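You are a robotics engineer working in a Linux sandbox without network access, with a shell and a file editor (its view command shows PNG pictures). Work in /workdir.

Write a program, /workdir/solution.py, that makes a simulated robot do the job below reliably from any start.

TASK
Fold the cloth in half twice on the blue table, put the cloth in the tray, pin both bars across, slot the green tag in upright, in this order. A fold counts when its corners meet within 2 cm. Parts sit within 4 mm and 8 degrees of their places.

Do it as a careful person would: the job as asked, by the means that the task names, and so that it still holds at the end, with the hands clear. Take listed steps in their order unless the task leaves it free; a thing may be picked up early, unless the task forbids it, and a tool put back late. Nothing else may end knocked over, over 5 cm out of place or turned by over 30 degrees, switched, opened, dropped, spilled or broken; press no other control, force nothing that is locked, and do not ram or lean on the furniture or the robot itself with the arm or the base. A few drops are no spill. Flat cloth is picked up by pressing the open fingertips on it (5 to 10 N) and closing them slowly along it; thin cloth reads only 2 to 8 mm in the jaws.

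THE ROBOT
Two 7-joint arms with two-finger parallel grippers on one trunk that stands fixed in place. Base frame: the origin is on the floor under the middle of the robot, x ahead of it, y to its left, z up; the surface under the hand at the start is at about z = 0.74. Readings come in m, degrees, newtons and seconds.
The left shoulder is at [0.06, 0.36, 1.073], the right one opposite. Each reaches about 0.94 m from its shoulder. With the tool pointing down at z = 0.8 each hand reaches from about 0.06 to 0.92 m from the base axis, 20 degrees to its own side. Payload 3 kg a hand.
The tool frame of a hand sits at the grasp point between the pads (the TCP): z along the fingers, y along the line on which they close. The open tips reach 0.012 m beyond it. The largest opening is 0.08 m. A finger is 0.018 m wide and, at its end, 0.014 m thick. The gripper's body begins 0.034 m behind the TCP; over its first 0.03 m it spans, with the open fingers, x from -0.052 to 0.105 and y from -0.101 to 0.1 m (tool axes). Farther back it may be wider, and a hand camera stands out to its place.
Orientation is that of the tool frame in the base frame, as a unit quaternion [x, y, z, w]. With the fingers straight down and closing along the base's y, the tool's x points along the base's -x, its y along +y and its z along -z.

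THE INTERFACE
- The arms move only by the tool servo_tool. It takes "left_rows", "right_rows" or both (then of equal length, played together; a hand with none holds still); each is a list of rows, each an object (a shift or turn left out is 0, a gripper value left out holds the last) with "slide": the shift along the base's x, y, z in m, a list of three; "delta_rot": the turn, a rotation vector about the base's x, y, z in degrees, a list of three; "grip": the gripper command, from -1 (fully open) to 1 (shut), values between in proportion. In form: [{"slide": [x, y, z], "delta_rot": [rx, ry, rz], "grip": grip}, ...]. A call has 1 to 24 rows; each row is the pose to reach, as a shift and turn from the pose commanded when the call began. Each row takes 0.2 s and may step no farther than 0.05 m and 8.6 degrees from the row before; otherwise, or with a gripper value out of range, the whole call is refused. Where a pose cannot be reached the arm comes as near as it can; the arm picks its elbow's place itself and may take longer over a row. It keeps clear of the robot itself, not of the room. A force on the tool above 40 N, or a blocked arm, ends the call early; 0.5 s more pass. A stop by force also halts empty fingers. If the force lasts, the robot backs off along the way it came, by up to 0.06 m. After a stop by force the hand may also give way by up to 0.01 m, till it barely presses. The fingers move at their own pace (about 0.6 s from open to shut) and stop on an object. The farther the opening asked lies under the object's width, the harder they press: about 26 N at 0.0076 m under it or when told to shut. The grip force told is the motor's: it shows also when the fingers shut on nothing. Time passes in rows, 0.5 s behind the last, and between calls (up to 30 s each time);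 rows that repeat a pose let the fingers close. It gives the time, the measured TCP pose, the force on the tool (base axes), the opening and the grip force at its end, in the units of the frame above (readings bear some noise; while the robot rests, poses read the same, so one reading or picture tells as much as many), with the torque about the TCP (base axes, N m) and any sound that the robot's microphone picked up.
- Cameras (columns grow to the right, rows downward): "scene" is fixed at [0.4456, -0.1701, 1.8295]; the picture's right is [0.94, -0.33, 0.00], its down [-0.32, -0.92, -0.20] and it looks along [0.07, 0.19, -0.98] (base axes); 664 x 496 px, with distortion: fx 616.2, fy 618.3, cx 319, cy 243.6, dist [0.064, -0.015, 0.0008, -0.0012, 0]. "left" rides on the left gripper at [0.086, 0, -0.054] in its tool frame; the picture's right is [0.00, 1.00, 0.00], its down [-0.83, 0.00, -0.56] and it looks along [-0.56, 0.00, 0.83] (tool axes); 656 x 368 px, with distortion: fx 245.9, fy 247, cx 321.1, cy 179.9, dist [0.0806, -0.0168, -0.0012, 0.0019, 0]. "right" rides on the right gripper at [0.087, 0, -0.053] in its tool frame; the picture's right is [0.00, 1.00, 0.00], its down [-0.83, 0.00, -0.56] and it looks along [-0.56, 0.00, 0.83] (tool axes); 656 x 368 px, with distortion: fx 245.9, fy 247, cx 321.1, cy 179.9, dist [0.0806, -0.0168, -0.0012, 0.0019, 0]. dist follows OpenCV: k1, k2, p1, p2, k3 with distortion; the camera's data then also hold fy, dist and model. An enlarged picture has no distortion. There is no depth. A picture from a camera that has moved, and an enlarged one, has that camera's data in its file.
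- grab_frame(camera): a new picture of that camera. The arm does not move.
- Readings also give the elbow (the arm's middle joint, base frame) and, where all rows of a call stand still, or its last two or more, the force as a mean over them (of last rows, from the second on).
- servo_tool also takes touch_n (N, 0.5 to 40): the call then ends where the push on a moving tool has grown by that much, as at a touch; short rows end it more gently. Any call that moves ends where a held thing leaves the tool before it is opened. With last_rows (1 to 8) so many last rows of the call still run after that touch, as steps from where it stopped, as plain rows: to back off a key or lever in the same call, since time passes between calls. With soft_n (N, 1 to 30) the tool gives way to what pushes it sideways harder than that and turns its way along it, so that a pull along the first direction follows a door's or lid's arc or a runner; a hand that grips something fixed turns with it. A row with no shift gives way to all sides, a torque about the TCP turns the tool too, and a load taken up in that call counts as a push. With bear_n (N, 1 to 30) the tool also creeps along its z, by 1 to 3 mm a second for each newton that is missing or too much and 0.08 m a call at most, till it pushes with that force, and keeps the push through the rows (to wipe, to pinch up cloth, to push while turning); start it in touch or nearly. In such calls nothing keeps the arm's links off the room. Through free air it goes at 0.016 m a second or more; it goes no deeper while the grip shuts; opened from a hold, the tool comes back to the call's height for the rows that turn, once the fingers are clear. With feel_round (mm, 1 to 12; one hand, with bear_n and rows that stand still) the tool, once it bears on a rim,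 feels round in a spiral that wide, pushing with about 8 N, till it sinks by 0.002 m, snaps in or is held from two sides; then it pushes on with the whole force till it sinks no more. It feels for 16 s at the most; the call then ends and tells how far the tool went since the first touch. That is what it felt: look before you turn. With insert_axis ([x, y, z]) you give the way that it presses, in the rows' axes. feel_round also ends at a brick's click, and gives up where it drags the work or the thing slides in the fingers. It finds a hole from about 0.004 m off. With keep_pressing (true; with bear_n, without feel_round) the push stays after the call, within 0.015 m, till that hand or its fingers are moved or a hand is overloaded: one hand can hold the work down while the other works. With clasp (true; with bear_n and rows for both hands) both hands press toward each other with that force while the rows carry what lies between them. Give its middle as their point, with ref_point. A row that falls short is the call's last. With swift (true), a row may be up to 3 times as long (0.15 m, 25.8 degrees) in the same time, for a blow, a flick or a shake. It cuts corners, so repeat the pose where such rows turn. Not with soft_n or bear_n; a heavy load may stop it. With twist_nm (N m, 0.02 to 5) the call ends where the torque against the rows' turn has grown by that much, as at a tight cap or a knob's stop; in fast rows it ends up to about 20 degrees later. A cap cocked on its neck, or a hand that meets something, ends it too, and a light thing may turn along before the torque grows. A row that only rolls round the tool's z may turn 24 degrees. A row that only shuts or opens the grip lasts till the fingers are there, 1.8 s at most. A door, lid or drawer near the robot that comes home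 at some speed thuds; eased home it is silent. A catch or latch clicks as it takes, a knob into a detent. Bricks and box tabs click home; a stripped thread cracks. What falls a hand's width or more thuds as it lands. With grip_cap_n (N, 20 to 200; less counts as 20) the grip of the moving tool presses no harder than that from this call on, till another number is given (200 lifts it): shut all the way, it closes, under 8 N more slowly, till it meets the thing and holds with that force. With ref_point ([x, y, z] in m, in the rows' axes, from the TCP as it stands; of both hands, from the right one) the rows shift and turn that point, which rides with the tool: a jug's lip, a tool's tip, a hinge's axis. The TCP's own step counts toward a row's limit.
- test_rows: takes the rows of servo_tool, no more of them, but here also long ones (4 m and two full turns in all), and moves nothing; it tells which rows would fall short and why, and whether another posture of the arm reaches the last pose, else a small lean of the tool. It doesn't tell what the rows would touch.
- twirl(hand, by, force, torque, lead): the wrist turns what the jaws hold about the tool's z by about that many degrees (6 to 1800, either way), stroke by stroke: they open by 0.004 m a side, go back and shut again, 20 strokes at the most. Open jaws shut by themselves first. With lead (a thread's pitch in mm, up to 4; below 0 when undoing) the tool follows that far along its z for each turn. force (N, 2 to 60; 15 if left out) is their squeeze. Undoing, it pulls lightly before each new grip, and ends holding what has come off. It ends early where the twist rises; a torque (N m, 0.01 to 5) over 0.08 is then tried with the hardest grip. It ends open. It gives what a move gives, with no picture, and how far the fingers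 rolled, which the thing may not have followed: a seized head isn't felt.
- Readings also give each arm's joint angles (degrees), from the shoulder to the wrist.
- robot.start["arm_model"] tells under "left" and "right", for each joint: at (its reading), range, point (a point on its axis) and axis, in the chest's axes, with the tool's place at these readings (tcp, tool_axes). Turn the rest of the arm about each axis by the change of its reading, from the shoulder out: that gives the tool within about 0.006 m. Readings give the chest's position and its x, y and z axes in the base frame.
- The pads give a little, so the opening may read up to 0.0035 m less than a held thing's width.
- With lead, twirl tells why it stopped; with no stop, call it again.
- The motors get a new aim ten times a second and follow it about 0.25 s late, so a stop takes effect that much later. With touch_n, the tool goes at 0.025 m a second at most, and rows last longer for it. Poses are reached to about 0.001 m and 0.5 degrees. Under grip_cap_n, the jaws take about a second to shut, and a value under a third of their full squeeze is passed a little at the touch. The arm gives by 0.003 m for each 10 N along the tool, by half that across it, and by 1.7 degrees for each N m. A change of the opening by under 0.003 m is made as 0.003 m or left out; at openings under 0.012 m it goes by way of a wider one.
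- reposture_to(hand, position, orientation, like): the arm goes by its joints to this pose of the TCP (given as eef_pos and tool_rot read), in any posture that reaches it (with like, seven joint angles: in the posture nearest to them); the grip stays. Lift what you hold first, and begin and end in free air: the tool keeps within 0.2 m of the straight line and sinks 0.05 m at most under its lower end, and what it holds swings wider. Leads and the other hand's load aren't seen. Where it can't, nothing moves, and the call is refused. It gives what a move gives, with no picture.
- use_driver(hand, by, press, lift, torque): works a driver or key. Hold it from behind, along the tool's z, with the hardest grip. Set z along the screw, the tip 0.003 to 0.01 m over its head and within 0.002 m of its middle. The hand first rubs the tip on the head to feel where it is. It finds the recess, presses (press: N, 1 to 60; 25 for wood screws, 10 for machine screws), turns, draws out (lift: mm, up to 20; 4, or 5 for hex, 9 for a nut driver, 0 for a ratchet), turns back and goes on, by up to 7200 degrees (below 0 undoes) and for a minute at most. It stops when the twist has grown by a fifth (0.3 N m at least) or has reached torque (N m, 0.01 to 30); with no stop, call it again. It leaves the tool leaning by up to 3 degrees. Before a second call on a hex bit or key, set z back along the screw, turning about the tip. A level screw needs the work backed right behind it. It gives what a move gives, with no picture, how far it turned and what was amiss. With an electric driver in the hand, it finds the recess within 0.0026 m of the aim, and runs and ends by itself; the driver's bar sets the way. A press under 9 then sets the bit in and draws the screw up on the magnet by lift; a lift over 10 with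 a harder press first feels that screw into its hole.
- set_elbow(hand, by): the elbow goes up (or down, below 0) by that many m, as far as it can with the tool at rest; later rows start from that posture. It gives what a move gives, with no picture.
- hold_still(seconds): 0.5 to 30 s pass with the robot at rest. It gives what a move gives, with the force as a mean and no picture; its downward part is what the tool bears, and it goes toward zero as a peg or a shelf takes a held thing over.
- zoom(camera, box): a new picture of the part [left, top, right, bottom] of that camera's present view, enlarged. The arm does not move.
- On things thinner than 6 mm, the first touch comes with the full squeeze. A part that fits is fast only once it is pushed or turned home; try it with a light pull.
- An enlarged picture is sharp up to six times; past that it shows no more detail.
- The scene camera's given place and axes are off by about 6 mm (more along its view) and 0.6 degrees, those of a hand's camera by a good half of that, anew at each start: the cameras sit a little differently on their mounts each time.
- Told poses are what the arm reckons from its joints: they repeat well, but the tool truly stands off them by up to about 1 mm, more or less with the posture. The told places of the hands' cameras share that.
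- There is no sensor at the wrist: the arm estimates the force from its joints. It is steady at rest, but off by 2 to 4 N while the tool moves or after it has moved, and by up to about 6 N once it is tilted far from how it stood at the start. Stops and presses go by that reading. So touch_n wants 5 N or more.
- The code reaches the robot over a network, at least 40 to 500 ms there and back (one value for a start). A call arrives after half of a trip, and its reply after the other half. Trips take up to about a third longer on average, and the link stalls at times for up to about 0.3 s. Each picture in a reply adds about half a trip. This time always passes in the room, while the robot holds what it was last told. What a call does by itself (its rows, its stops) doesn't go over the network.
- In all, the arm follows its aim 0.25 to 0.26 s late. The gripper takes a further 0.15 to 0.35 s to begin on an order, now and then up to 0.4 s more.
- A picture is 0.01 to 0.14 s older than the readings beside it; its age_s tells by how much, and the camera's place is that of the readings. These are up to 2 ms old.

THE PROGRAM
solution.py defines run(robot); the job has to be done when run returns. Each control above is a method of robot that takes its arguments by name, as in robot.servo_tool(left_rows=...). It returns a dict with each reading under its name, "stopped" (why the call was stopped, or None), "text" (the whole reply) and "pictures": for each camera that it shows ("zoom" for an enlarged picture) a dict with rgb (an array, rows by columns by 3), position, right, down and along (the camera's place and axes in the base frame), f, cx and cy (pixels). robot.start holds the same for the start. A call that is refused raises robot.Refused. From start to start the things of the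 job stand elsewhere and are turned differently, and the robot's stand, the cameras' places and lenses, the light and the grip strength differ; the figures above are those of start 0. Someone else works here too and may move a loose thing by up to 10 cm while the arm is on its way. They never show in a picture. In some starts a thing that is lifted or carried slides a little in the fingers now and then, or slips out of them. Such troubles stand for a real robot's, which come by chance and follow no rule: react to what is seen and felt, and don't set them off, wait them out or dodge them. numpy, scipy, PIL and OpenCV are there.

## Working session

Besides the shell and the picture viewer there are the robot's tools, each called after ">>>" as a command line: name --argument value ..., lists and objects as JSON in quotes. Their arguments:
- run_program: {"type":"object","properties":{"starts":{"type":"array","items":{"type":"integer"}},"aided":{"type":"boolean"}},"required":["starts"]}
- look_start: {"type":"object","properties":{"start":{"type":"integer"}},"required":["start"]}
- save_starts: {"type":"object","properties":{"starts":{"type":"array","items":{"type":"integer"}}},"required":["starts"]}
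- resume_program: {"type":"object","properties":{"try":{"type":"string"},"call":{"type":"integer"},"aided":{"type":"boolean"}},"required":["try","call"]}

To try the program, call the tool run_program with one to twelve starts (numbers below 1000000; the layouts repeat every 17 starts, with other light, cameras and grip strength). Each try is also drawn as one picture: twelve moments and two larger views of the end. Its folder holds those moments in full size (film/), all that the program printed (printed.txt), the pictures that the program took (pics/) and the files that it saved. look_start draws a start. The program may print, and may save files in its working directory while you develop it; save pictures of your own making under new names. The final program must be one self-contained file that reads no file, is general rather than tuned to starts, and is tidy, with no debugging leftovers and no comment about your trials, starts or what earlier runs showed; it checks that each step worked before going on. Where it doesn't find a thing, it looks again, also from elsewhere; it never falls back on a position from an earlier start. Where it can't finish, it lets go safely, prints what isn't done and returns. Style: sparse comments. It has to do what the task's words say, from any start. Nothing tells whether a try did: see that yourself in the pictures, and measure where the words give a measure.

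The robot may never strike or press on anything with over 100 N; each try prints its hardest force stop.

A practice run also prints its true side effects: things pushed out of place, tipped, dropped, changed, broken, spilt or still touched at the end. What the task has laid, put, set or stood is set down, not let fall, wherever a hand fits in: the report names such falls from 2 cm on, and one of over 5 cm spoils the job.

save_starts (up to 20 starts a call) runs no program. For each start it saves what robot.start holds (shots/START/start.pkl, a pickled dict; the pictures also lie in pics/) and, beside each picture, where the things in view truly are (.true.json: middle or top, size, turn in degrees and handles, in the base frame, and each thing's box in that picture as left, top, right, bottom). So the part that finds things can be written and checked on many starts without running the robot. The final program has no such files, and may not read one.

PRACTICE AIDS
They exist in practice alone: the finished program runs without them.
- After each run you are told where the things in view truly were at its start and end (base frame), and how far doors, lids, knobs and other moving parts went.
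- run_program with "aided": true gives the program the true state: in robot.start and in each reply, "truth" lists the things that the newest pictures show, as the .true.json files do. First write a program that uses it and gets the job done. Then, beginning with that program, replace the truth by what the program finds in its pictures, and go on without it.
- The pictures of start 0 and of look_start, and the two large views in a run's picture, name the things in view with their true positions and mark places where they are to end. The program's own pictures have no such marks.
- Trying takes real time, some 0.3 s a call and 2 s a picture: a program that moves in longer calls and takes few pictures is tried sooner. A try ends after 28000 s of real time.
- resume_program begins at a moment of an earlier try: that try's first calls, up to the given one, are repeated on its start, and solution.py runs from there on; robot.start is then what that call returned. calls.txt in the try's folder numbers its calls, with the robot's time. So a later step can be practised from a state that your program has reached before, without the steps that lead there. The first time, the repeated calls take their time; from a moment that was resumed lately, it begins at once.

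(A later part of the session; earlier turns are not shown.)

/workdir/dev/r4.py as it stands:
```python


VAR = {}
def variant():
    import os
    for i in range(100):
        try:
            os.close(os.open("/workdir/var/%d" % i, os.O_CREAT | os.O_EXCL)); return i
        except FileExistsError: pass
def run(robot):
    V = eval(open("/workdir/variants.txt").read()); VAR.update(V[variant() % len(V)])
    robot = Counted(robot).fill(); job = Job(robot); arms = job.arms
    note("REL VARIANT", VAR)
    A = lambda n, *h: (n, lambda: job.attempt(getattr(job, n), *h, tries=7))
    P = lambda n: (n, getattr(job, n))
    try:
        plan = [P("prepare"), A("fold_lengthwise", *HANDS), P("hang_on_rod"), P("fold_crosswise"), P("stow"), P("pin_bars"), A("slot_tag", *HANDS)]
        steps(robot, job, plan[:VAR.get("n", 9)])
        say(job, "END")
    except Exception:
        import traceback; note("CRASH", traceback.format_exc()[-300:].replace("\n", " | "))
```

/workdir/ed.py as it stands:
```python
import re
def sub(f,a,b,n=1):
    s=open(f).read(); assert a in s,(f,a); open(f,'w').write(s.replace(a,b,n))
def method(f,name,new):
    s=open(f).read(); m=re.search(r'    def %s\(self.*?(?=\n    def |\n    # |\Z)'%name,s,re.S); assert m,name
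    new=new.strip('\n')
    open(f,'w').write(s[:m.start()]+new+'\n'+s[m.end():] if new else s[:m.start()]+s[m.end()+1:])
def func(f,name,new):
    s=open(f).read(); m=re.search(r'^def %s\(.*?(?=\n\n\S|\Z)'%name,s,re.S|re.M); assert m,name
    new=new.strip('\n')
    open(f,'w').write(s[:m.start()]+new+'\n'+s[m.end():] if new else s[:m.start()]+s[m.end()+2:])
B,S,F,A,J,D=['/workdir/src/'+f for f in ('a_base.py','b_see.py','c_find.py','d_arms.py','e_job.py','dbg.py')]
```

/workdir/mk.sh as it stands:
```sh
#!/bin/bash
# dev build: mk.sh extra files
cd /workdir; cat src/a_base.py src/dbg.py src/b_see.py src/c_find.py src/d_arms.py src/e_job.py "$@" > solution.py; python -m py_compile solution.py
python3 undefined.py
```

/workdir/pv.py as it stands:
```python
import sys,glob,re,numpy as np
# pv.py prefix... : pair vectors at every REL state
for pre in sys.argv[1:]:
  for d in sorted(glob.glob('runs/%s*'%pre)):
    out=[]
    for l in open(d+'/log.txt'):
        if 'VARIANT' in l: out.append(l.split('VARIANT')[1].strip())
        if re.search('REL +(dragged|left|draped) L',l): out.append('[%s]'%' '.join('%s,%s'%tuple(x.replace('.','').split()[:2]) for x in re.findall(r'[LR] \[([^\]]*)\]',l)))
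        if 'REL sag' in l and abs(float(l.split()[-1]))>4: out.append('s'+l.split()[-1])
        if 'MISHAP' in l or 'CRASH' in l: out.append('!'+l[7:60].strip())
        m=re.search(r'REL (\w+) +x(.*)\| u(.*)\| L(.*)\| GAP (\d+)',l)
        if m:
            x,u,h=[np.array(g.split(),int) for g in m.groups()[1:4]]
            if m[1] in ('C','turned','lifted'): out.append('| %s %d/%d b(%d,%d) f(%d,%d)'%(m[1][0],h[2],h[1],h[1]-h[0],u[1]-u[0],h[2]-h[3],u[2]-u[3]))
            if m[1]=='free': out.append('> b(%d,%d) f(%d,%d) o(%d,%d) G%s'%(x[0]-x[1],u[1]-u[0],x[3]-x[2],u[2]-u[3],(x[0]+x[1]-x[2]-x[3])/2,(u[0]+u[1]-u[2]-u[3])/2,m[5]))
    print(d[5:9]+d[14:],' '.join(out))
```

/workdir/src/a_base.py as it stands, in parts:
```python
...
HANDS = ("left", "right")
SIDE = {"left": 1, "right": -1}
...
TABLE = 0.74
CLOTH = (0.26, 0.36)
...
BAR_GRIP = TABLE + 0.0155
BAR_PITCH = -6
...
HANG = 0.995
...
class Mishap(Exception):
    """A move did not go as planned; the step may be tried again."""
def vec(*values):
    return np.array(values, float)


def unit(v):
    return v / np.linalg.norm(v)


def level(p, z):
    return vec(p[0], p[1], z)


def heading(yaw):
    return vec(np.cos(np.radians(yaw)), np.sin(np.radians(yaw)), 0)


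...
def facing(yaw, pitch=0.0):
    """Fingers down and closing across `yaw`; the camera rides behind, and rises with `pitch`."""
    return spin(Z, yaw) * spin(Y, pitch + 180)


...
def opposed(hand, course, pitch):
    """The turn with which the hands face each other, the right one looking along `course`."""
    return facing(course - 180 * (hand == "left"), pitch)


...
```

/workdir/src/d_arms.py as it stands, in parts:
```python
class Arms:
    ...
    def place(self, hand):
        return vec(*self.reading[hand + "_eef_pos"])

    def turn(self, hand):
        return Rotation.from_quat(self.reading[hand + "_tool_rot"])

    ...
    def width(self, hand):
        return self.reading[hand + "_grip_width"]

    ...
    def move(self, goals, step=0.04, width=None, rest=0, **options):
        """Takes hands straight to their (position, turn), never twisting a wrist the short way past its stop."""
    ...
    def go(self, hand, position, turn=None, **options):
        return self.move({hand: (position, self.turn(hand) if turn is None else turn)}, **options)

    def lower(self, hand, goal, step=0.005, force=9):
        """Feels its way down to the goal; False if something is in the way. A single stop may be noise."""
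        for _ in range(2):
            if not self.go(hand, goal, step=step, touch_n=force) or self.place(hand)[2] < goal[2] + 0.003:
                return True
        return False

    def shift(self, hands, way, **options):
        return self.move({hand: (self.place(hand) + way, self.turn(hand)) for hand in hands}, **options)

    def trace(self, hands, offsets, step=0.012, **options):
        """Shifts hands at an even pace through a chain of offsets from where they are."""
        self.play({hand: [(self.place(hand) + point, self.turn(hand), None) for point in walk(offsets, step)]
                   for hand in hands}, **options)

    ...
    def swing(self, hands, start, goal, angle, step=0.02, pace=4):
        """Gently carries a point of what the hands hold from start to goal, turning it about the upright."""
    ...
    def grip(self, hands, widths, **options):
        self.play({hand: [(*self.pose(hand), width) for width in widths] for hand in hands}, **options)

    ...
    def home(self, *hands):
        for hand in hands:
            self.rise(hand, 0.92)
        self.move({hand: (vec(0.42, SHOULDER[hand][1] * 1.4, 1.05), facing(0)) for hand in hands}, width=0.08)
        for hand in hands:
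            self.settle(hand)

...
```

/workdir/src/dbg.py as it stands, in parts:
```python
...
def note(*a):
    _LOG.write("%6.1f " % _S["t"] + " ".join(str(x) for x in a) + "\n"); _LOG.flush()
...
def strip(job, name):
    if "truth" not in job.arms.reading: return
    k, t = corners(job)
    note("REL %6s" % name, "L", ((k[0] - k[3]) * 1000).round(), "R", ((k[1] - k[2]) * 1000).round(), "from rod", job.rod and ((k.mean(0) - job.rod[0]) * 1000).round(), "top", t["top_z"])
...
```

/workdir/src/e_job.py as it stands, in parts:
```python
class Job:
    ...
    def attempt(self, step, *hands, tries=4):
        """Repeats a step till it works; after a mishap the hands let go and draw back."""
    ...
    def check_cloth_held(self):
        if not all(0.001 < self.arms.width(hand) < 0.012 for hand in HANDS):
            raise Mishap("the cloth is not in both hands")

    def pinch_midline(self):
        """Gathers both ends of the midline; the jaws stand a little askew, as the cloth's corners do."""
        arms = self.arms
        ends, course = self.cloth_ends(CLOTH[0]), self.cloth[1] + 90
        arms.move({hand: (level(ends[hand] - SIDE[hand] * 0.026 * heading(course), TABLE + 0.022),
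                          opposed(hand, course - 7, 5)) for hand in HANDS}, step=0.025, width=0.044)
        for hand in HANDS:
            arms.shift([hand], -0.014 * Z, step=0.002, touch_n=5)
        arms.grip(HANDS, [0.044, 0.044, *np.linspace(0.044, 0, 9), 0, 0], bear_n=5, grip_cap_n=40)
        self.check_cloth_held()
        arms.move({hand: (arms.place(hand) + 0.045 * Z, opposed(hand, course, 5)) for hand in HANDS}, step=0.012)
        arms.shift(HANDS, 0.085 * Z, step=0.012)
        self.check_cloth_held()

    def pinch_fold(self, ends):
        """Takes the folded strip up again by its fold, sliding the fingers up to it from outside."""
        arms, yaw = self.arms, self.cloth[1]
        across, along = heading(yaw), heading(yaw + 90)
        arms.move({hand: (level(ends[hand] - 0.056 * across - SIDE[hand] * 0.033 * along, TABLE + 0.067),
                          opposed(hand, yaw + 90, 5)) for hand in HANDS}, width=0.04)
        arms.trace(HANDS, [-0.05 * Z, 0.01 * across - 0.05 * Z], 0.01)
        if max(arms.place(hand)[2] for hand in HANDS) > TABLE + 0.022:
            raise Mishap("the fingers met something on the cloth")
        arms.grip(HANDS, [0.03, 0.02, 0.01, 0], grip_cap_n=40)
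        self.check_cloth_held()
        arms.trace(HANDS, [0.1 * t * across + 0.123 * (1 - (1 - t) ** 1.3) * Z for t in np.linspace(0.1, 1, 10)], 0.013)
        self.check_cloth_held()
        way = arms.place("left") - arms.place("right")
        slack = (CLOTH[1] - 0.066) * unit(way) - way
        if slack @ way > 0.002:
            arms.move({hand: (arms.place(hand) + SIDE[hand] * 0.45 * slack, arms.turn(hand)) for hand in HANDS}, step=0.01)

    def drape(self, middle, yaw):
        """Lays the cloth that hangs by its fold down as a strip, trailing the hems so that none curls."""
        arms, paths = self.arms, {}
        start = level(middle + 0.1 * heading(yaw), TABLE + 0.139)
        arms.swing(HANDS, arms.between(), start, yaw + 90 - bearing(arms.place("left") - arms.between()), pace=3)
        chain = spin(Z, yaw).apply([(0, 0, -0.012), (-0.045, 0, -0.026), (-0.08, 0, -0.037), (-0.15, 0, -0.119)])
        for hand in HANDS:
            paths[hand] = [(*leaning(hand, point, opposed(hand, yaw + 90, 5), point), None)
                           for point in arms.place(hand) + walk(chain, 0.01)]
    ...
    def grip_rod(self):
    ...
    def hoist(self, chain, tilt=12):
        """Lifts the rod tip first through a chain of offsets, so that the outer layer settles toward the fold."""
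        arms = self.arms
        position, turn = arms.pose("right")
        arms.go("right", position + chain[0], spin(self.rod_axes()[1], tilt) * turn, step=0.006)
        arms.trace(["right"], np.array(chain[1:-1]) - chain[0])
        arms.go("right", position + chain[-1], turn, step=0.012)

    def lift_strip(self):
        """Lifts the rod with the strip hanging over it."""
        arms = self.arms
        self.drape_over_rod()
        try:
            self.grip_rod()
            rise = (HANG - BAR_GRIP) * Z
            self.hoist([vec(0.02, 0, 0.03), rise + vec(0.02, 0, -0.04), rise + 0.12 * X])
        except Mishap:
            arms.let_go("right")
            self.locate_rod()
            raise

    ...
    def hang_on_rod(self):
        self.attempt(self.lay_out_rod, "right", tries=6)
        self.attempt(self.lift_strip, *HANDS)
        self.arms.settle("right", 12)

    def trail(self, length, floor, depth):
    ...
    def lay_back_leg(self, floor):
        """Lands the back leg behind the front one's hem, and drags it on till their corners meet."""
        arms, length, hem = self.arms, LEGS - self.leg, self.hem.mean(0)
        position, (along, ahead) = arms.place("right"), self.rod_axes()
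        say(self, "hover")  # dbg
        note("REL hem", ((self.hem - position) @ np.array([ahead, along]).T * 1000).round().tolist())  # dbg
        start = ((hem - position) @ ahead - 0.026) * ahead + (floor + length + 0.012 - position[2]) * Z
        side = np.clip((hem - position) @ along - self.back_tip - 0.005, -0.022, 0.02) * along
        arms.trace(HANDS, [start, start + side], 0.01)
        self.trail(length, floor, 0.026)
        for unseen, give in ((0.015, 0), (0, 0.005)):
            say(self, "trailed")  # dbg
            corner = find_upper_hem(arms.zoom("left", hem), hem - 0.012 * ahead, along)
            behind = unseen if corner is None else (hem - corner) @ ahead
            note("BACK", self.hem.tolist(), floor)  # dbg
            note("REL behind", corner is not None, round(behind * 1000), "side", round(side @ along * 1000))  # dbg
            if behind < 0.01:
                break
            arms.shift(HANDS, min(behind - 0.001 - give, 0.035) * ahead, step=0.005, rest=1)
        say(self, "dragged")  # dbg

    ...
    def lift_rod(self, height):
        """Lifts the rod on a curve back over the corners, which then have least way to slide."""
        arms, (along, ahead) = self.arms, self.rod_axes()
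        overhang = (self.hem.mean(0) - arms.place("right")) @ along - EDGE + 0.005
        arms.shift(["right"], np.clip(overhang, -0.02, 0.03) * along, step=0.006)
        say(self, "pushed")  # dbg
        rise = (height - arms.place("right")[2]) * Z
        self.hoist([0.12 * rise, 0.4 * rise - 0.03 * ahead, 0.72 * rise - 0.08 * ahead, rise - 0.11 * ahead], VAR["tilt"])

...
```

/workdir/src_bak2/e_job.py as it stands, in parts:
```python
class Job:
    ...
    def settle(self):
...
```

```bash
cd /workdir; python3 - <<'E'
from ed import *
method(J,'hoist','''
    def stroke_fold(self):
        """Strokes the fold back along the rod, lest the upper layer creep out over the lower one when lifted."""
        arms, (middle, course) = self.arms, self.rod
        along = heading(course)
        start = level(middle + ((self.cloth[0] - middle) @ along - 0.028) * along, TABLE + 0.035)
        arms.home("left")
        arms.go("right", level(start, 0.88), facing(course, BAR_PITCH), width=0)
        arms.settle("right")
        arms.go("right", start + 0.025 * Z, step=0.02)
        arms.trace(["right"], [-0.025 * Z, -0.025 * Z - 0.039 * along], 0.004)
        arms.rise("right", 0.84)
        strip(self, "dragged")  # dbg
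''')
sub(J,'''            self.grip_rod()
            rise = (HANG - BAR_GRIP) * Z
            self.hoist([vec(0.02, 0, 0.03), rise + vec(0.02, 0, -0.04), rise + 0.12 * X])
''','''            self.stroke_fold()
            self.grip_rod()
            arms.go("right", level(arms.place("right"), HANG), step=0.012)
''')
sub(J,'''        self.attempt(self.lift_strip, *HANDS)
''','''        self.attempt(self.lift_strip, *HANDS)
        self.arms.swing(["right"], np.zeros(3), 0.12 * X, 0)
''')
sub(J,'''        self.hoist([0.12 * rise, 0.4 * rise - 0.03 * ahead, 0.72 * rise - 0.08 * ahead, rise - 0.11 * ahead], VAR["tilt"])''',
'''        arms.trace(["right"], [share * rise - back * ahead for share, back in zip((0.12, 0.4, 0.72, 1), VAR["back"])])''')
sub(J,"course - 7, 5","course - VAR['yaw'], 5")
method(J,'pinch_fold','''
    def pinch_fold(self, ends):
        """Takes the folded strip up again, sliding the fingers up to its fold; a hand that misses goes lower."""
        arms, yaw, empty = self.arms, self.cloth[1], HANDS
        across, along = heading(yaw), heading(yaw + 90)
        for depth in (0.05, 0.0525, 0.054):
            arms.move({hand: (level(ends[hand] - 0.056 * across - SIDE[hand] * 0.033 * along, TABLE + 0.067),
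                              opposed(hand, yaw + 90, 5)) for hand in empty}, width=0.04)
            arms.trace(empty, [-depth * Z, 0.01 * across - depth * Z], 0.01)
            if max(arms.place(hand)[2] for hand in empty) > TABLE + 0.022:
                raise Mishap("the fingers met something on the cloth")
            with suppress(Mishap):
                arms.grip(empty, [0.03, 0.02, 0.01, 0], grip_cap_n=40)
            empty = [hand for hand in HANDS if arms.width(hand) <= 0.001]
            if not empty:
                break
            note("MISHAP pinch", empty)  # dbg
            arms.grip(empty, [0.04])
        self.check_cloth_held()
        arms.trace(HANDS, [0.1 * t * across + 0.123 * (1 - (1 - t) ** 1.3) * Z for t in np.linspace(0.1, 1, 10)], 0.013)
        self.check_cloth_held()
        way = arms.place("left") - arms.place("right")
        slack = (CLOTH[1] - 0.066) * unit(way) - way
        if slack @ way > 0.002:
            arms.move({hand: (arms.place(hand) + SIDE[hand] * 0.45 * slack, arms.turn(hand)) for hand in HANDS}, step=0.01)
''')
sub(J,'''            if behind < 0.01:
                break
            arms.shift(HANDS, min(behind - 0.001 - give, 0.035)''','''            if behind < 0.008:
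                break
            arms.shift(HANDS, min(behind - 0.001 - give, 0.035)''')
E
grep -h "REL behind" runs/105*/log.txt runs/113*/log.txt | awk '{printf "%s:%s ", substr($4,1,1),$5}'; echo
echo '[dict(yaw=y,back=b,n=5) for y,b in ((7,(0,.05,.11,.13)),(11,(0,.05,.11,.13)),(11,(0,.03,.08,.11)),(7,(0,.05,.11,.13)),(11,(0,.05,.11,.13)),(7,(0,.03,.08,.11)),(7,(0,.05,.11,.13)),(11,(0,.05,.11,.13)))]' > variants.txt; rm -f var/*; ./mk.sh dev/r4.py; sed -n '/def lay_back_leg/,/def lay(/p' src/e_job.py | tail -14
```

```text
T:14 T:9 T:19 T:9 T:29 T:-2 T:18 T:4 T:36 T:6 T:27 T:4 T:14 T:9 T:16 T:6 T:24 T:6 T:10 T:13 T:3 T:10 T:-1 T:16 T:17 T:22 T:0 T:19 T:17 T:13 T:3 T:36 T:2 T:25 T:8 T:33 T:7 T:12 T:7 T:15 T:5 T:11 T:2 T:14 T:8 T:23 T:5 T:8 T:15 T:4 T:16 T:3 T:8 T:15 T:18 T:18 T:4 
undefined: {}
unknown attrs: set()
        arms.trace(HANDS, [start, start + side], 0.01)
        self.trail(length, floor, 0.026)
        for unseen, give in ((0.015, 0), (0, 0.005)):
            say(self, "trailed")  # dbg
            corner = find_upper_hem(arms.zoom("left", hem), hem - 0.012 * ahead, along)
            behind = unseen if corner is None else (hem - corner) @ ahead
            note("BACK", self.hem.tolist(), floor)  # dbg
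            note("REL behind", corner is not None, round(behind * 1000), "side", round(side @ along * 1000))  # dbg
            if behind < 0.008:
                break
            arms.shift(HANDS, min(behind - 0.001 - give, 0.035) * ahead, step=0.005, rest=1)
        say(self, "dragged")  # dbg

    def lay(self, floor, room=np.inf):
```

```bash
cd /workdir; python3 - <<'E'
from ed import *
sub(J,"((0.015, 0), (0, 0.005))","((0.015, 0.001), (0, 0.003), (0, 0.003))")
sub(J,"min(behind - 0.001 - give, 0.035)","min(behind - give, 0.035)")
E
rm -f var/*; ./mk.sh dev/r4.py
```

```text
undefined: {}
unknown attrs: set()
```

>>> run_program --starts '[25,19,34,37,38,40,41,45]' --aided true

```text
start 25: the program ran to its end; ended at 299 s after 171 calls; force stops 0; side effects: ks bar is still touched; picture: runs/114_start25/film.png
truly, at the start (base frame, m): cloth middle [0.508, -0.187, 0.741], its own corners [[0.381, 0.005, 0.741], [0.367, -0.355, 0.742], [0.626, -0.373, 0.741], [0.64, -0.014, 0.741]], 100% lying open; blue table top [0.649, 0.265, 0.74], turned -90.0 degrees; tray top [0.545, 0.165, 0.744], turned -90.0 degrees; keeper bar middle [0.807, -0.222, 0.748], turned -88.0 degrees; keeper bar middle [0.74, -0.225, 0.748], turned -100.0 degrees; green tag middle [0.705, -0.02, 0.78], turned -90.0 degrees; tray middle [0.539, 0.165, 0.767], turned -90.0 degrees; binding roll middle [0.46, 0.365, 0.756], turned 90.0 degrees; swatch pad middle [0.6, 0.365, 0.752], turned -180.0 degrees; leaflet middle [0.843, 0.275, 0.873], turned -90.0 degrees; red tag middle [0.765, -0.02, 0.78], turned -90.0 degrees; brown mailer right inner wall middle [0.52, 0.464, 0.741], turned to 0.0 degrees (shut 90.0, open 0.0)
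truly, at the end (base frame, m): cloth middle [0.538, 0.152, 0.754], its own corners [[0.456, 0.217, 0.745], [0.473, 0.213, 0.747], [0.475, 0.209, 0.745], [0.47, 0.213, 0.75]], 21% lying open; blue table top [0.649, 0.265, 0.74], turned -90.0 degrees; tray top [0.545, 0.165, 0.744], turned -90.0 degrees; keeper bar middle [0.807, -0.222, 0.748], turned -88.0 degrees; keeper bar middle [0.554, -0.084, 0.784], turned -90.0 degrees; green tag middle [0.705, -0.02, 0.78], turned -90.0 degrees; red tag middle [0.765, -0.02, 0.78], turned -90.0 degrees; brown mailer right wall top middle [0.52, 0.495, 0.741], turned to 0.0 degrees (shut 90.0, open 0.0); brown mailer right outer wall middle [0.52, 0.528, 0.741], turned to 0.0 degrees (shut 90.0, open 0.0); brown mailer right inner wall middle [0.52, 0.464, 0.741], turned to 0.0 degrees (shut 90.0, open 0.0); binding roll middle [0.46, 0.365, 0.756], turned 90.0 degrees; tray middle [0.539, 0.165, 0.767], turned -90.0 degrees; label roll middle [0.89, -0.105, 0.76], turned 90.0 degrees; label roll middle [0.898, -0.18, 0.76], turned 90.0 degrees; label roll middle [0.89, -0.255, 0.76], turned 90.0 degrees; brown mailer right back ear middle [0.612, 0.532, 0.741], turned to 0.0 degrees (shut 90.0, open 0.0)
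truly, parts that move: brown mailer right inner wall turns from 90 (shut) to 0 (open) degrees: 0 at the start, 0 to 0 on the way, 0 at the end; brown mailer right front ear turns from 90 (shut) to 0 (open) degrees: -0 at the start, -0 to -0 on the way, -0 at the end; brown mailer right wall top turns from 90 (shut) to 0 (open) degrees: 0 at the start, 0 to 0 on the way, 0 at the end; brown mailer right outer wall turns from 90 (shut) to 0 (open) degrees: 0 at the start, 0 to 0 on the way, 0 at the end; brown mailer right back ear turns from 90 (shut) to 0 (open) degrees: 0 at the start, 0 to 0 on the way, 0 at the end; brown mailer back wall turns from 90 (shut) to 0 (open) degrees: -0 at the start, -0 to -0 on the way, -0 at the end

start 19: the program ran to its end; ended at 325 s after 176 calls; force stops 0; side effects: ks bar is still touched; picture: runs/114_start19/film.png
truly, at the start (base frame, m): cloth middle [0.58, -0.229, 0.741], its own corners [[0.445, -0.042, 0.741], [0.446, -0.402, 0.742], [0.706, -0.411, 0.741], [0.705, -0.051, 0.741]], 100% lying open; blue table top [0.699, 0.215, 0.74], turned -90.0 degrees; tray top [0.595, 0.115, 0.744], turned -90.0 degrees; keeper bar middle [0.741, -0.248, 0.748], turned -88.0 degrees; keeper bar middle [0.829, -0.295, 0.748], turned 100.0 degrees; green tag middle [0.755, -0.07, 0.78], turned -90.0 degrees; tray middle [0.589, 0.115, 0.767], turned -90.0 degrees; binding roll middle [0.51, 0.315, 0.756], turned 90.0 degrees; swatch pad middle [0.65, 0.315, 0.752], turned -180.0 degrees
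truly, at the end (base frame, m): cloth middle [0.598, 0.096, 0.754], its own corners [[0.526, 0.166, 0.745], [0.542, 0.16, 0.746], [0.547, 0.162, 0.745], [0.534, 0.158, 0.748]], 21% lying open; blue table top [0.699, 0.215, 0.74], turned -90.0 degrees; tray top [0.595, 0.115, 0.744], turned -90.0 degrees; keeper bar middle [0.627, -0.135, 0.786], turned -90.0 degrees; keeper bar middle [0.829, -0.295, 0.748], turned 100.0 degrees; green tag middle [0.755, -0.07, 0.78], turned -90.0 degrees; red tag middle [0.815, -0.07, 0.78], turned -90.0 degrees; brown mailer right front ear middle [0.478, 0.482, 0.741], turned to -0.0 degrees (shut 90.0, open 0.0); label roll middle [0.94, -0.155, 0.76], turned 90.0 degrees; label roll middle [0.948, -0.23, 0.76], turned 90.0 degrees; label roll middle [0.94, -0.305, 0.76], turned 90.0 degrees; brown mailer front wall middle [0.477, 0.61, 0.741], turned to 0.0 degrees (shut 90.0, open 0.0); tray middle [0.589, 0.115, 0.767], turned -90.0 degrees; brown mailer right outer wall middle [0.57, 0.478, 0.741], turned to 0.0 degrees (shut 90.0, open 0.0); brown mailer right wall top middle [0.57, 0.445, 0.741], turned to 0.0 degrees (shut 90.0, open 0.0); brown mailer right inner wall middle [0.57, 0.414, 0.741], turned to 0.0 degrees (shut 90.0, open 0.0)
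truly, parts that move: brown mailer right front ear turns from 90 (shut) to 0 (open) degrees: -0 at the start, -0 to -0 on the way, -0 at the end; brown mailer front wall turns from 90 (shut) to 0 (open) degrees: 0 at the start, 0 to 0 on the way, 0 at the end; brown mailer right outer wall turns from 90 (shut) to 0 (open) degrees: 0 at the start, 0 to 0 on the way, 0 at the end; brown mailer right wall top turns from 90 (shut) to 0 (open) degrees: 0 at the start, 0 to 0 on the way, 0 at the end; brown mailer right inner wall turns from 90 (shut) to 0 (open) degrees: 0 at the start, 0 to 0 on the way, 0 at the end; brown mailer left front ear turns from 90 (shut) to 0 (open) degrees: -0 at the start, -0 to -0 on the way, -0 at the end; brown mailer right back ear turns from 90 (shut) to 0 (open) degrees: 0 at the start, 0 to 0 on the way, 0 at the end; brown mailer back wall turns from 90 (shut) to 0 (open) degrees: -0 at the start, -0 to -0 on the way, -0 at the end

start 34: the program ran to its end; ended at 302 s after 170 calls; force stops 0; side effects: ks bar is still touched; picture: runs/114_start34/film.png
truly, at the start (base frame, m): cloth middle [0.53, -0.129, 0.741], its own corners [[0.395, 0.058, 0.741], [0.396, -0.302, 0.742], [0.656, -0.311, 0.741], [0.655, 0.049, 0.741]], 100% lying open; blue table top [0.649, 0.315, 0.74], turned -90.0 degrees; tray top [0.545, 0.215, 0.744], turned -90.0 degrees; keeper bar middle [0.703, -0.179, 0.748], turned -86.0 degrees; keeper bar middle [0.805, -0.166, 0.748], turned -99.0 degrees; green tag middle [0.705, 0.03, 0.78], turned -90.0 degrees; tray middle [0.539, 0.215, 0.767], turned -90.0 degrees; binding roll middle [0.46, 0.415, 0.756], turned 90.0 degrees; swatch pad middle [0.6, 0.415, 0.752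], turned -180.0 degrees; red tag middle [0.765, 0.03, 0.78], turned -90.0 degrees; leaflet middle [0.843, 0.325, 0.873], turned -90.0 degrees; brown mailer right inner wall middle [0.52, 0.514, 0.741], turned to 0.0 degrees (shut 90.0, open 0.0)
truly, at the end (base frame, m): cloth middle [0.558, 0.209, 0.753], its own corners [[0.466, 0.269, 0.747], [0.478, 0.27, 0.747], [0.48, 0.272, 0.745], [0.471, 0.258, 0.749]], 26% lying open; blue table top [0.649, 0.315, 0.74], turned -90.0 degrees; tray top [0.545, 0.215, 0.744], turned -90.0 degrees; keeper bar middle [0.573, -0.032, 0.785], turned -90.0 degrees; keeper bar middle [0.805, -0.166, 0.748], turned -99.0 degrees; green tag middle [0.705, 0.03, 0.78], turned -90.0 degrees; red tag middle [0.765, 0.03, 0.78], turned -90.0 degrees; binding roll middle [0.46, 0.415, 0.756], turned 90.0 degrees; brown mailer right front ear middle [0.428, 0.582, 0.741], turned to -0.0 degrees (shut 90.0, open 0.0); brown mailer right inner wall middle [0.52, 0.514, 0.741], turned to 0.0 degrees (shut 90.0, open 0.0); label roll middle [0.89, -0.055, 0.76], turned 90.0 degrees; brown mailer right wall top middle [0.52, 0.545, 0.741], turned to 0.0 degrees (shut 90.0, open 0.0); label roll middle [0.898, -0.13, 0.76], turned 90.0 degrees; label roll middle [0.89, -0.205, 0.76], turned 90.0 degrees; brown mailer right outer wall middle [0.52, 0.578, 0.741], turned to 0.0 degrees (shut 90.0, open 0.0); tray middle [0.539, 0.215, 0.767], turned -90.0 degrees
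truly, parts that move: brown mailer right inner wall turns from 90 (shut) to 0 (open) degrees: 0 at the start, 0 to 0 on the way, 0 at the end; brown mailer right front ear turns from 90 (shut) to 0 (open) degrees: -0 at the start, -0 to -0 on the way, -0 at the end; brown mailer right wall top turns from 90 (shut) to 0 (open) degrees: 0 at the start, 0 to 0 on the way, 0 at the end; brown mailer right outer wall turns from 90 (shut) to 0 (open) degrees: 0 at the start, 0 to 0 on the way, 0 at the end; brown mailer right back ear turns from 90 (shut) to 0 (open) degrees: 0 at the start, 0 to 0 on the way, 0 at the end; brown mailer back wall turns from 90 (shut) to 0 (open) degrees: -0 at the start, -0 to -0 on the way, -0 at the end

start 37: the program ran to its end; ended at 415 s after 220 calls; force stops 0; side effects: ks bar is still touched; picture: runs/114_start37/film.png
truly, at the start (base frame, m): cloth middle [0.554, -0.097, 0.741], its own corners [[0.432, 0.098, 0.741], [0.408, -0.261, 0.742], [0.667, -0.287, 0.741], [0.691, 0.072, 0.741]], 100% lying open; blue table top [0.699, 0.365, 0.74], turned -90.0 degrees; tray top [0.595, 0.265, 0.744], turned -90.0 degrees; keeper bar middle [0.845, -0.051, 0.748], turned 90.0 degrees; keeper bar middle [0.786, -0.096, 0.748], turned -88.0 degrees; green tag middle [0.755, 0.08, 0.78], turned -90.0 degrees; tray middle [0.589, 0.265, 0.767], turned -90.0 degrees; binding roll middle [0.51, 0.465, 0.756], turned 90.0 degrees; swatch pad middle [0.65, 0.465, 0.752], turned -180.0 degrees; red tag middle [0.815, 0.08, 0.78], turned -90.0 degrees; brown mailer right inner wall middle [0.57, 0.563, 0.741], turned to 0.0 degrees (shut 90.0, open 0.0); label roll middle [0.94, -0.155, 0.76], turned 90.0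 degrees; label roll middle [0.948, -0.23, 0.76], turned 90.0 degrees; label roll middle [0.948, -0.08, 0.76], turned 90.0 degrees; brown mailer right wall top middle [0.57, 0.595, 0.741], turned to 0.0 degrees (shut 90.0, open 0.0)
truly, at the end (base frame, m): cloth middle [0.57, 0.255, 0.756], its own corners [[0.522, 0.323, 0.763], [0.522, 0.321, 0.745], [0.53, 0.317, 0.745], [0.54, 0.319, 0.761]], 19% lying open; blue table top [0.699, 0.365, 0.74], turned -90.0 degrees; tray top [0.595, 0.265, 0.744], turned -90.0 degrees; keeper bar middle [0.845, -0.051, 0.748], turned 90.0 degrees; keeper bar middle [0.593, 0.019, 0.782], turned -90.0 degrees; green tag middle [0.755, 0.08, 0.78], turned -90.0 degrees; red tag middle [0.815, 0.08, 0.78], turned -90.0 degrees; binding roll middle [0.51, 0.465, 0.756], turned 90.0 degrees; tray middle [0.589, 0.265, 0.767], turned -90.0 degrees; label roll middle [0.94, -0.005, 0.76], turned 90.0 degrees; label roll middle [0.948, -0.08, 0.76], turned 90.0 degrees; label roll middle [0.94, -0.155, 0.76], turned 90.0 degrees; swatch pad middle [0.65, 0.465, 0.752], turned -180.0 degrees; label roll middle [0.948, -0.23, 0.76], turned 90.0 degrees
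truly, parts that move: brown mailer right inner wall turns from 90 (shut) to 0 (open) degrees: 0 at the start, 0 to 0 on the way, 0 at the end; brown mailer right wall top turns from 90 (shut) to 0 (open) degrees: 0 at the start, 0 to 0 on the way, 0 at the end; brown mailer right front ear turns from 90 (shut) to 0 (open) degrees: -0 at the start, -0 to -0 on the way, -0 at the end; brown mailer right outer wall turns from 90 (shut) to 0 (open) degrees: 0 at the start, 0 to 0 on the way, 0 at the end; brown mailer front wall turns from 90 (shut) to 0 (open) degrees: 0 at the start, 0 to 0 on the way, 0 at the end; brown mailer right back ear turns from 90 (shut) to 0 (open) degrees: 0 at the start, 0 to 0 on the way, 0 at the end

start 38: the program ran to its end; ended at 318 s after 173 calls; force stops 0; side effects: ks bar is still touched; picture: runs/114_start38/film.png
truly, at the start (base frame, m): cloth middle [0.523, -0.036, 0.741], its own corners [[0.398, 0.158, 0.741], [0.38, -0.202, 0.742], [0.639, -0.224, 0.741], [0.657, 0.135, 0.741]], 100% lying open; blue table top [0.649, 0.415, 0.74], turned -90.0 degrees; tray top [0.545, 0.315, 0.744], turned -90.0 degrees; keeper bar middle [0.705, -0.045, 0.748], turned -92.0 degrees; keeper bar middle [0.76, -0.064, 0.748], turned -92.0 degrees; green tag middle [0.705, 0.13, 0.78], turned -90.0 degrees; tray middle [0.539, 0.315, 0.767], turned -90.0 degrees; binding roll middle [0.46, 0.515, 0.756], turned 90.0 degrees; swatch pad middle [0.6, 0.515, 0.752], turned -180.0 degrees; leaflet middle [0.843, 0.425, 0.873], turned -90.0 degrees; brown mailer right inner wall middle [0.52, 0.614, 0.741], turned to 0.0 degrees (shut 90.0, open 0.0); brown mailer right wall top middle [0.52, 0.645, 0.741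], turned to 0.0 degrees (shut 90.0, open 0.0); red tag middle [0.765, 0.13, 0.78], turned -90.0 degrees; brown mailer right outer wall middle [0.52, 0.678, 0.741], turned to 0.0 degrees (shut 90.0, open 0.0); brown mailer right back ear middle [0.611, 0.682, 0.741], turned to 0.0 degrees (shut 90.0, open 0.0); brown mailer right front ear middle [0.428, 0.682, 0.741], turned to -0.0 degrees (shut 90.0, open 0.0)
truly, at the end (base frame, m): cloth middle [0.539, 0.313, 0.754], its own corners [[0.457, 0.381, 0.746], [0.462, 0.37, 0.745], [0.473, 0.364, 0.745], [0.473, 0.38, 0.75]], 23% lying open; blue table top [0.649, 0.415, 0.74], turned -90.0 degrees; tray top [0.545, 0.315, 0.744], turned -90.0 degrees; keeper bar middle [0.561, 0.074, 0.782], turned -90.0 degrees; keeper bar middle [0.76, -0.064, 0.748], turned -92.0 degrees; green tag middle [0.705, 0.13, 0.78], turned -90.0 degrees; red tag middle [0.765, 0.13, 0.78], turned -90.0 degrees; binding roll middle [0.46, 0.515, 0.756], turned 90.0 degrees; tray middle [0.539, 0.315, 0.767], turned -90.0 degrees; label roll middle [0.89, 0.045, 0.76], turned 90.0 degrees; label roll middle [0.898, -0.03, 0.76], turned 90.0 degrees; brown mailer right inner wall middle [0.52, 0.614, 0.741], turned to 0.0 degrees (shut 90.0, open 0.0); label roll middle [0.89, -0.105, 0.76], turned 90.0 degrees; swatch pad middle [0.6, 0.515, 0.752], turned -180.0 degrees; brown mailer right wall top middle [0.52, 0.645, 0.741], turned to 0.0 degrees (shut 90.0, open 0.0); brown mailer right front ear middle [0.428, 0.682, 0.741], turned to -0.0 degrees (shut 90.0, open 0.0)
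truly, parts that move: brown mailer right inner wall turns from 90 (shut) to 0 (open) degrees: 0 at the start, 0 to 0 on the way, 0 at the end; brown mailer right wall top turns from 90 (shut) to 0 (open) degrees: 0 at the start, 0 to 0 on the way, 0 at the end; brown mailer right outer wall turns from 90 (shut) to 0 (open) degrees: 0 at the start, 0 to 0 on the way, 0 at the end; brown mailer right back ear turns from 90 (shut) to 0 (open) degrees: 0 at the start, 0 to 0 on the way, 0 at the end; brown mailer right front ear turns from 90 (shut) to 0 (open) degrees: -0 at the start, -0 to -0 on the way, -0 at the end; brown mailer front wall turns from 90 (shut) to 0 (open) degrees: 0 at the start, 0 to 0 on the way, 0 at the end

start 40: the program ran to its end; ended at 464 s after 233 calls; force stops 0; side effects: ks bar is still touched; picture: runs/114_start40/film.png
truly, at the start (base frame, m): cloth middle [0.506, -0.116, 0.741], its own corners [[0.37, 0.07, 0.741], [0.373, -0.29, 0.742], [0.633, -0.297, 0.741], [0.63, 0.062, 0.741]], 100% lying open; blue table top [0.649, 0.315, 0.74], turned -90.0 degrees; tray top [0.545, 0.215, 0.744], turned -90.0 degrees; keeper bar middle [0.694, -0.161, 0.748], turned -91.0 degrees; keeper bar middle [0.815, -0.199, 0.748], turned -94.0 degrees; green tag middle [0.705, 0.03, 0.78], turned -90.0 degrees; tray middle [0.539, 0.215, 0.767], turned -90.0 degrees; red tag middle [0.765, 0.03, 0.78], turned -90.0 degrees; binding roll middle [0.46, 0.415, 0.756], turned 90.0 degrees; swatch pad middle [0.6, 0.415, 0.752], turned -180.0 degrees; leaflet middle [0.843, 0.325, 0.873], turned -90.0 degrees
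truly, at the end (base frame, m): cloth middle [0.546, 0.218, 0.755], its own corners [[0.466, 0.28, 0.747], [0.479, 0.283, 0.747], [0.481, 0.283, 0.745], [0.485, 0.276, 0.75]], 22% lying open; blue table top [0.649, 0.315, 0.74], turned -90.0 degrees; tray top [0.545, 0.215, 0.744], turned -90.0 degrees; keeper bar middle [0.568, -0.03, 0.781], turned -90.0 degrees; keeper bar middle [0.815, -0.199, 0.748], turned -94.0 degrees; green tag middle [0.705, 0.03, 0.78], turned -90.0 degrees; red tag middle [0.765, 0.03, 0.78], turned -90.0 degrees; binding roll middle [0.46, 0.415, 0.756], turned 90.0 degrees; brown mailer right front ear middle [0.428, 0.582, 0.741], turned to -0.0 degrees (shut 90.0, open 0.0); brown mailer right inner wall middle [0.52, 0.513, 0.741], turned to 0.0 degrees (shut 90.0, open 0.0); brown mailer right wall top middle [0.52, 0.545, 0.741], turned to 0.0 degrees (shut 90.0, open 0.0); label roll middle [0.89, -0.055, 0.76], turned 90.0 degrees; label roll middle [0.898, -0.13, 0.76], turned 90.0 degrees; brown mailer right outer wall middle [0.52, 0.577, 0.741], turned to 0.0 degrees (shut 90.0, open 0.0); tray middle [0.539, 0.215, 0.767], turned -90.0 degrees; label roll middle [0.89, -0.205, 0.76], turned 90.0 degrees
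truly, parts that move: brown mailer right front ear turns from 90 (shut) to 0 (open) degrees: -0 at the start, -0 to -0 on the way, -0 at the end; brown mailer right inner wall turns from 90 (shut) to 0 (open) degrees: 0 at the start, 0 to 0 on the way, 0 at the end; brown mailer right wall top turns from 90 (shut) to 0 (open) degrees: 0 at the start, 0 to 0 on the way, 0 at the end; brown mailer right outer wall turns from 90 (shut) to 0 (open) degrees: 0 at the start, 0 to 0 on the way, 0 at the end; brown mailer front wall turns from 90 (shut) to 0 (open) degrees: 0 at the start, 0 to 0 on the way, 0 at the end; brown mailer right back ear turns from 90 (shut) to 0 (open) degrees: 0 at the start, 0 to 0 on the way, 0 at the end; brown mailer back wall turns from 90 (shut) to 0 (open) degrees: -0 at the start, -0 to -0 on the way, -0 at the end

start 41: the program ran to its end; ended at 332 s after 167 calls; force stops 0; side effects: ks bar is still touched; picture: runs/114_start41/film.png
truly, at the start (base frame, m): cloth middle [0.512, -0.065, 0.741], its own corners [[0.366, 0.113, 0.741], [0.389, -0.246, 0.742], [0.649, -0.238, 0.741], [0.626, 0.12, 0.741]], 100% lying open; blue table top [0.649, 0.365, 0.74], turned -90.0 degrees; tray top [0.545, 0.265, 0.744], turned -90.0 degrees; keeper bar middle [0.821, -0.1, 0.748], turned -89.0 degrees; keeper bar middle [0.696, -0.148, 0.748], turned -88.0 degrees; green tag middle [0.705, 0.08, 0.78], turned -90.0 degrees; tray middle [0.539, 0.265, 0.767], turned -90.0 degrees; swatch pad middle [0.6, 0.465, 0.752], turned -180.0 degrees; red tag middle [0.765, 0.08, 0.78], turned -90.0 degrees; leaflet middle [0.843, 0.375, 0.873], turned -90.0 degrees; binding roll middle [0.46, 0.465, 0.756], turned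 90.0 degrees; label roll middle [0.898, -0.23, 0.76], turned 90.0 degrees; label roll middle [0.89, -0.155, 0.76], turned 90.0 degrees; brown mailer right inner wall middle [0.52, 0.564, 0.741], turned to 0.0 degrees (shut 90.0, open 0.0); label roll middle [0.898, -0.08, 0.76], turned 90.0 degrees
truly, at the end (base frame, m): cloth middle [0.558, 0.259, 0.749], its own corners [[0.468, 0.327, 0.747], [0.48, 0.325, 0.747], [0.482, 0.325, 0.745], [0.473, 0.315, 0.75]], 26% lying open; blue table top [0.649, 0.365, 0.74], turned -90.0 degrees; tray top [0.545, 0.265, 0.744], turned -90.0 degrees; keeper bar middle [0.821, -0.1, 0.748], turned -89.0 degrees; keeper bar middle [0.574, 0.023, 0.786], turned -90.0 degrees; green tag middle [0.705, 0.08, 0.78], turned -90.0 degrees; red tag middle [0.765, 0.08, 0.78], turned -90.0 degrees; binding roll middle [0.46, 0.465, 0.756], turned 90.0 degrees; label roll middle [0.89, -0.005, 0.76], turned 90.0 degrees; label roll middle [0.898, -0.08, 0.76], turned 90.0 degrees; brown mailer right inner wall middle [0.52, 0.564, 0.741], turned to 0.0 degrees (shut 90.0, open 0.0); tray middle [0.539, 0.265, 0.767], turned -90.0 degrees; label roll middle [0.89, -0.155, 0.76], turned 90.0 degrees; brown mailer right front ear middle [0.428, 0.632, 0.741], turned to -0.0 degrees (shut 90.0, open 0.0); brown mailer right wall top middle [0.52, 0.595, 0.741], turned to 0.0 degrees (shut 90.0, open 0.0); brown mailer right outer wall middle [0.52, 0.628, 0.741], turned to 0.0 degrees (shut 90.0, open 0.0)
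truly, parts that move: brown mailer right inner wall turns from 90 (shut) to 0 (open) degrees: 0 at the start, 0 to 0 on the way, 0 at the end; brown mailer right wall top turns from 90 (shut) to 0 (open) degrees: 0 at the start, 0 to 0 on the way, 0 at the end; brown mailer right outer wall turns from 90 (shut) to 0 (open) degrees: 0 at the start, 0 to 0 on the way, 0 at the end; brown mailer right back ear turns from 90 (shut) to 0 (open) degrees: 0 at the start, 0 to 0 on the way, 0 at the end; brown mailer front wall turns from 90 (shut) to 0 (open) degrees: 0 at the start, 0 to 0 on the way, 0 at the end; brown mailer right front ear turns from 90 (shut) to 0 (open) degrees: -0 at the start, -0 to -0 on the way, -0 at the end

start 45: the program ran to its end; ended at 297 s after 174 calls; force stops 0; side effects: ks bar is still touched; picture: runs/114_start45/film.png
truly, at the start (base frame, m): cloth middle [0.546, -0.108, 0.741], its own corners [[0.408, 0.076, 0.741], [0.415, -0.284, 0.742], [0.675, -0.287, 0.741], [0.668, 0.072, 0.741]], 100% lying open; blue table top [0.699, 0.365, 0.74], turned -90.0 degrees; tray top [0.595, 0.265, 0.744], turned -90.0 degrees; keeper bar middle [0.747, -0.086, 0.748], turned -95.0 degrees; keeper bar middle [0.883, -0.171, 0.748], turned 90.0 degrees; green tag middle [0.755, 0.08, 0.78], turned -90.0 degrees; tray middle [0.589, 0.265, 0.767], turned -90.0 degrees; binding roll middle [0.51, 0.465, 0.756], turned 90.0 degrees; swatch pad middle [0.65, 0.465, 0.752], turned -180.0 degrees; red tag middle [0.815, 0.08, 0.78], turned -90.0 degrees; brown mailer right inner wall middle [0.57, 0.563, 0.741], turned to 0.0 degrees (shut 90.0, open 0.0); label roll middle [0.948, -0.23, 0.76], turned 90.0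 degrees; leaflet middle [0.893, 0.375, 0.873], turned -90.0 degrees; label roll middle [0.94, -0.155, 0.76], turned 90.0 degrees; brown mailer right wall top middle [0.57, 0.595, 0.741], turned to 0.0 degrees (shut 90.0, open 0.0)
truly, at the end (base frame, m): cloth middle [0.604, 0.261, 0.749], its own corners [[0.512, 0.329, 0.748], [0.523, 0.326, 0.747], [0.527, 0.326, 0.745], [0.527, 0.324, 0.75]], 27% lying open; tray top [0.595, 0.265, 0.744], turned -90.0 degrees; keeper bar middle [0.618, 0.018, 0.782], turned -90.0 degrees; keeper bar middle [0.883, -0.171, 0.748], turned 90.0 degrees; green tag middle [0.755, 0.08, 0.78], turned -90.0 degrees; red tag middle [0.815, 0.08, 0.78], turned -90.0 degrees; binding roll middle [0.51, 0.465, 0.756], turned 90.0 degrees; label roll middle [0.94, -0.005, 0.76], turned 90.0 degrees; label roll middle [0.948, -0.08, 0.76], turned 90.0 degrees; label roll middle [0.94, -0.155, 0.76], turned 90.0 degrees; tray middle [0.589, 0.265, 0.767], turned -90.0 degrees; label roll middle [0.948, -0.23, 0.76], turned 90.0 degrees; brown mailer middle [0.57, 0.76, 0.741], turned -90.0 degrees
truly, parts that move: brown mailer right inner wall turns from 90 (shut) to 0 (open) degrees: 0 at the start, 0 to 0 on the way, 0 at the end; brown mailer right wall top turns from 90 (shut) to 0 (open) degrees: 0 at the start, 0 to 0 on the way, 0 at the end; brown mailer right front ear turns from 90 (shut) to 0 (open) degrees: -0 at the start, -0 to -0 on the way, -0 at the end; brown mailer right outer wall turns from 90 (shut) to 0 (open) degrees: 0 at the start, 0 to 0 on the way, 0 at the end; brown mailer right back ear turns from 90 (shut) to 0 (open) degrees: 0 at the start, 0 to 0 on the way, 0 at the end
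```

```bash
cd /workdir; python3 pv.py 114 | sed 's/| t [0-9/]* b([-0-9,]*) f([-0-9,]*) //g'
```

```text
114_19 {'yaw': 7, 'back': (0, 0.05, 0.11, 0.13), 'n': 5} [-1,4 -5,2] [1,8 -3,3] [3,10 -2,3] | C 192/136 b(9,12) f(-1,-3) > b(5,11) f(4,-5) o(-7,-1) G12 | C 178/153 b(12,8) f(-4,6) > b(8,8) f(5,-2) o(-14,1) G21 > b(8,8) f(5,-2) o(-14,1) G21
114_25 {'yaw': 7, 'back': (0, 0.03, 0.08, 0.11), 'n': 5} [-3,5 -4,3] [2,7 -2,4] [3,10 -2,3] | C 194/137 b(12,6) f(-1,-2) > b(9,7) f(6,-6) o(-7,0) G15 | C 208/123 b(18,3) f(-8,17) > b(14,5) f(2,4) o(-9,4) G19 > b(14,4) f(2,4) o(-11,4) G21
114_34 {'yaw': 11, 'back': (0, 0.03, 0.08, 0.11), 'n': 5} [-2,2 -3,1] [-1,6 -1,1] [3,8 -1,0] | C 193/135 b(6,15) f(1,-2) > b(1,12) f(6,-4) o(-8,-4) G17 | C 194/138 b(9,10) f(-2,2) > b(5,11) f(2,-2) o(-9,-4) G14 > b(5,11) f(2,-2) o(-10,-7) G17
114_37 {'yaw': 11, 'back': (0, 0.05, 0.11, 0.13), 'n': 5} [-1,0 -6,-1] !MISHAP lay_out_rod the fingers met something above th [0,4 -1,0] [2,6 -1,-1] | C 188/142 b(8,5) f(6,-8) > b(0,10) f(10,-10) o(24,1) G31 | C 207/120 b(11,7) f(-3,4) > b(3,8) f(8,-3) o(-7,-1) G19 | C 224/110 b(20,1) f(-12,17) > b(15,3) f(8,4) o(3,2) G22 > b(18,4) f(8,4) o(5,2) G24
114_38 {'yaw': 7, 'back': (0, 0.05, 0.11, 0.13), 'n': 5} [-3,3 -5,3] [0,9 -1,2] [1,9 -2,3] | C 190/148 b(15,2) f(3,-7) > b(10,3) f(5,-7) o(12,0) G20 | C 192/138 b(20,0) f(-13,21) > b(16,1) f(11,6) o(-2,13) G23 > b(16,1) f(11,6) o(-2,13) G23
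114_40 {'yaw': 11, 'back': (0, 0.05, 0.11, 0.13), 'n': 5} [-2,3 -4,-1] !MISHAP lay_out_rod stopped in row 5 (right hand): the !MISHAP lay_out_rod stopped in row 4 (right hand): the [1,5 -2,0] [3,6 -2,-1] !MISHAP lift_strip stopped in row 6 (right hand): the [3,7 -2,-1] | C 191/135 b(10,9) f(-2,1) > b(6,9) f(5,-3) o(-7,-4) G13 !MISHAP clamp the left hand missed the rod s10.5 | C 194/140 b(16,9) f(-5,9) > b(18,4) f(2,0) o(-5,-5) G19 > b(19,4) f(2,0) o(-4,-5) G20
114_41 {'yaw': 11, 'back': (0, 0.05, 0.11, 0.13), 'n': 5} [-1,1 -5,-1] [-1,6 -1,-1] [2,8 -1,0] | C 192/135 b(7,11) f(0,-1) > b(3,12) f(6,-5) o(-7,-2) G15 | C 192/135 b(11,10) f(-2,4) > b(5,12) f(2,0) o(-10,-4) G14 > b(5,12) f(2,0) o(-10,-4) G14
114_45 {'yaw': 7, 'back': (0, 0.05, 0.11, 0.13), 'n': 5} [-1,5 -4,3] [0,8 -1,3] [2,10 -1,3] s9.5 | C 194/138 b(11,11) f(-1,-1) > b(4,12) f(6,-5) o(-8,-3) G16 s27.0 | C 193/140 b(18,4) f(-6,11) > b(15,5) f(4,0) o(-4,1) G16 > b(15,5) f(4,0) o(-5,0) G16
```

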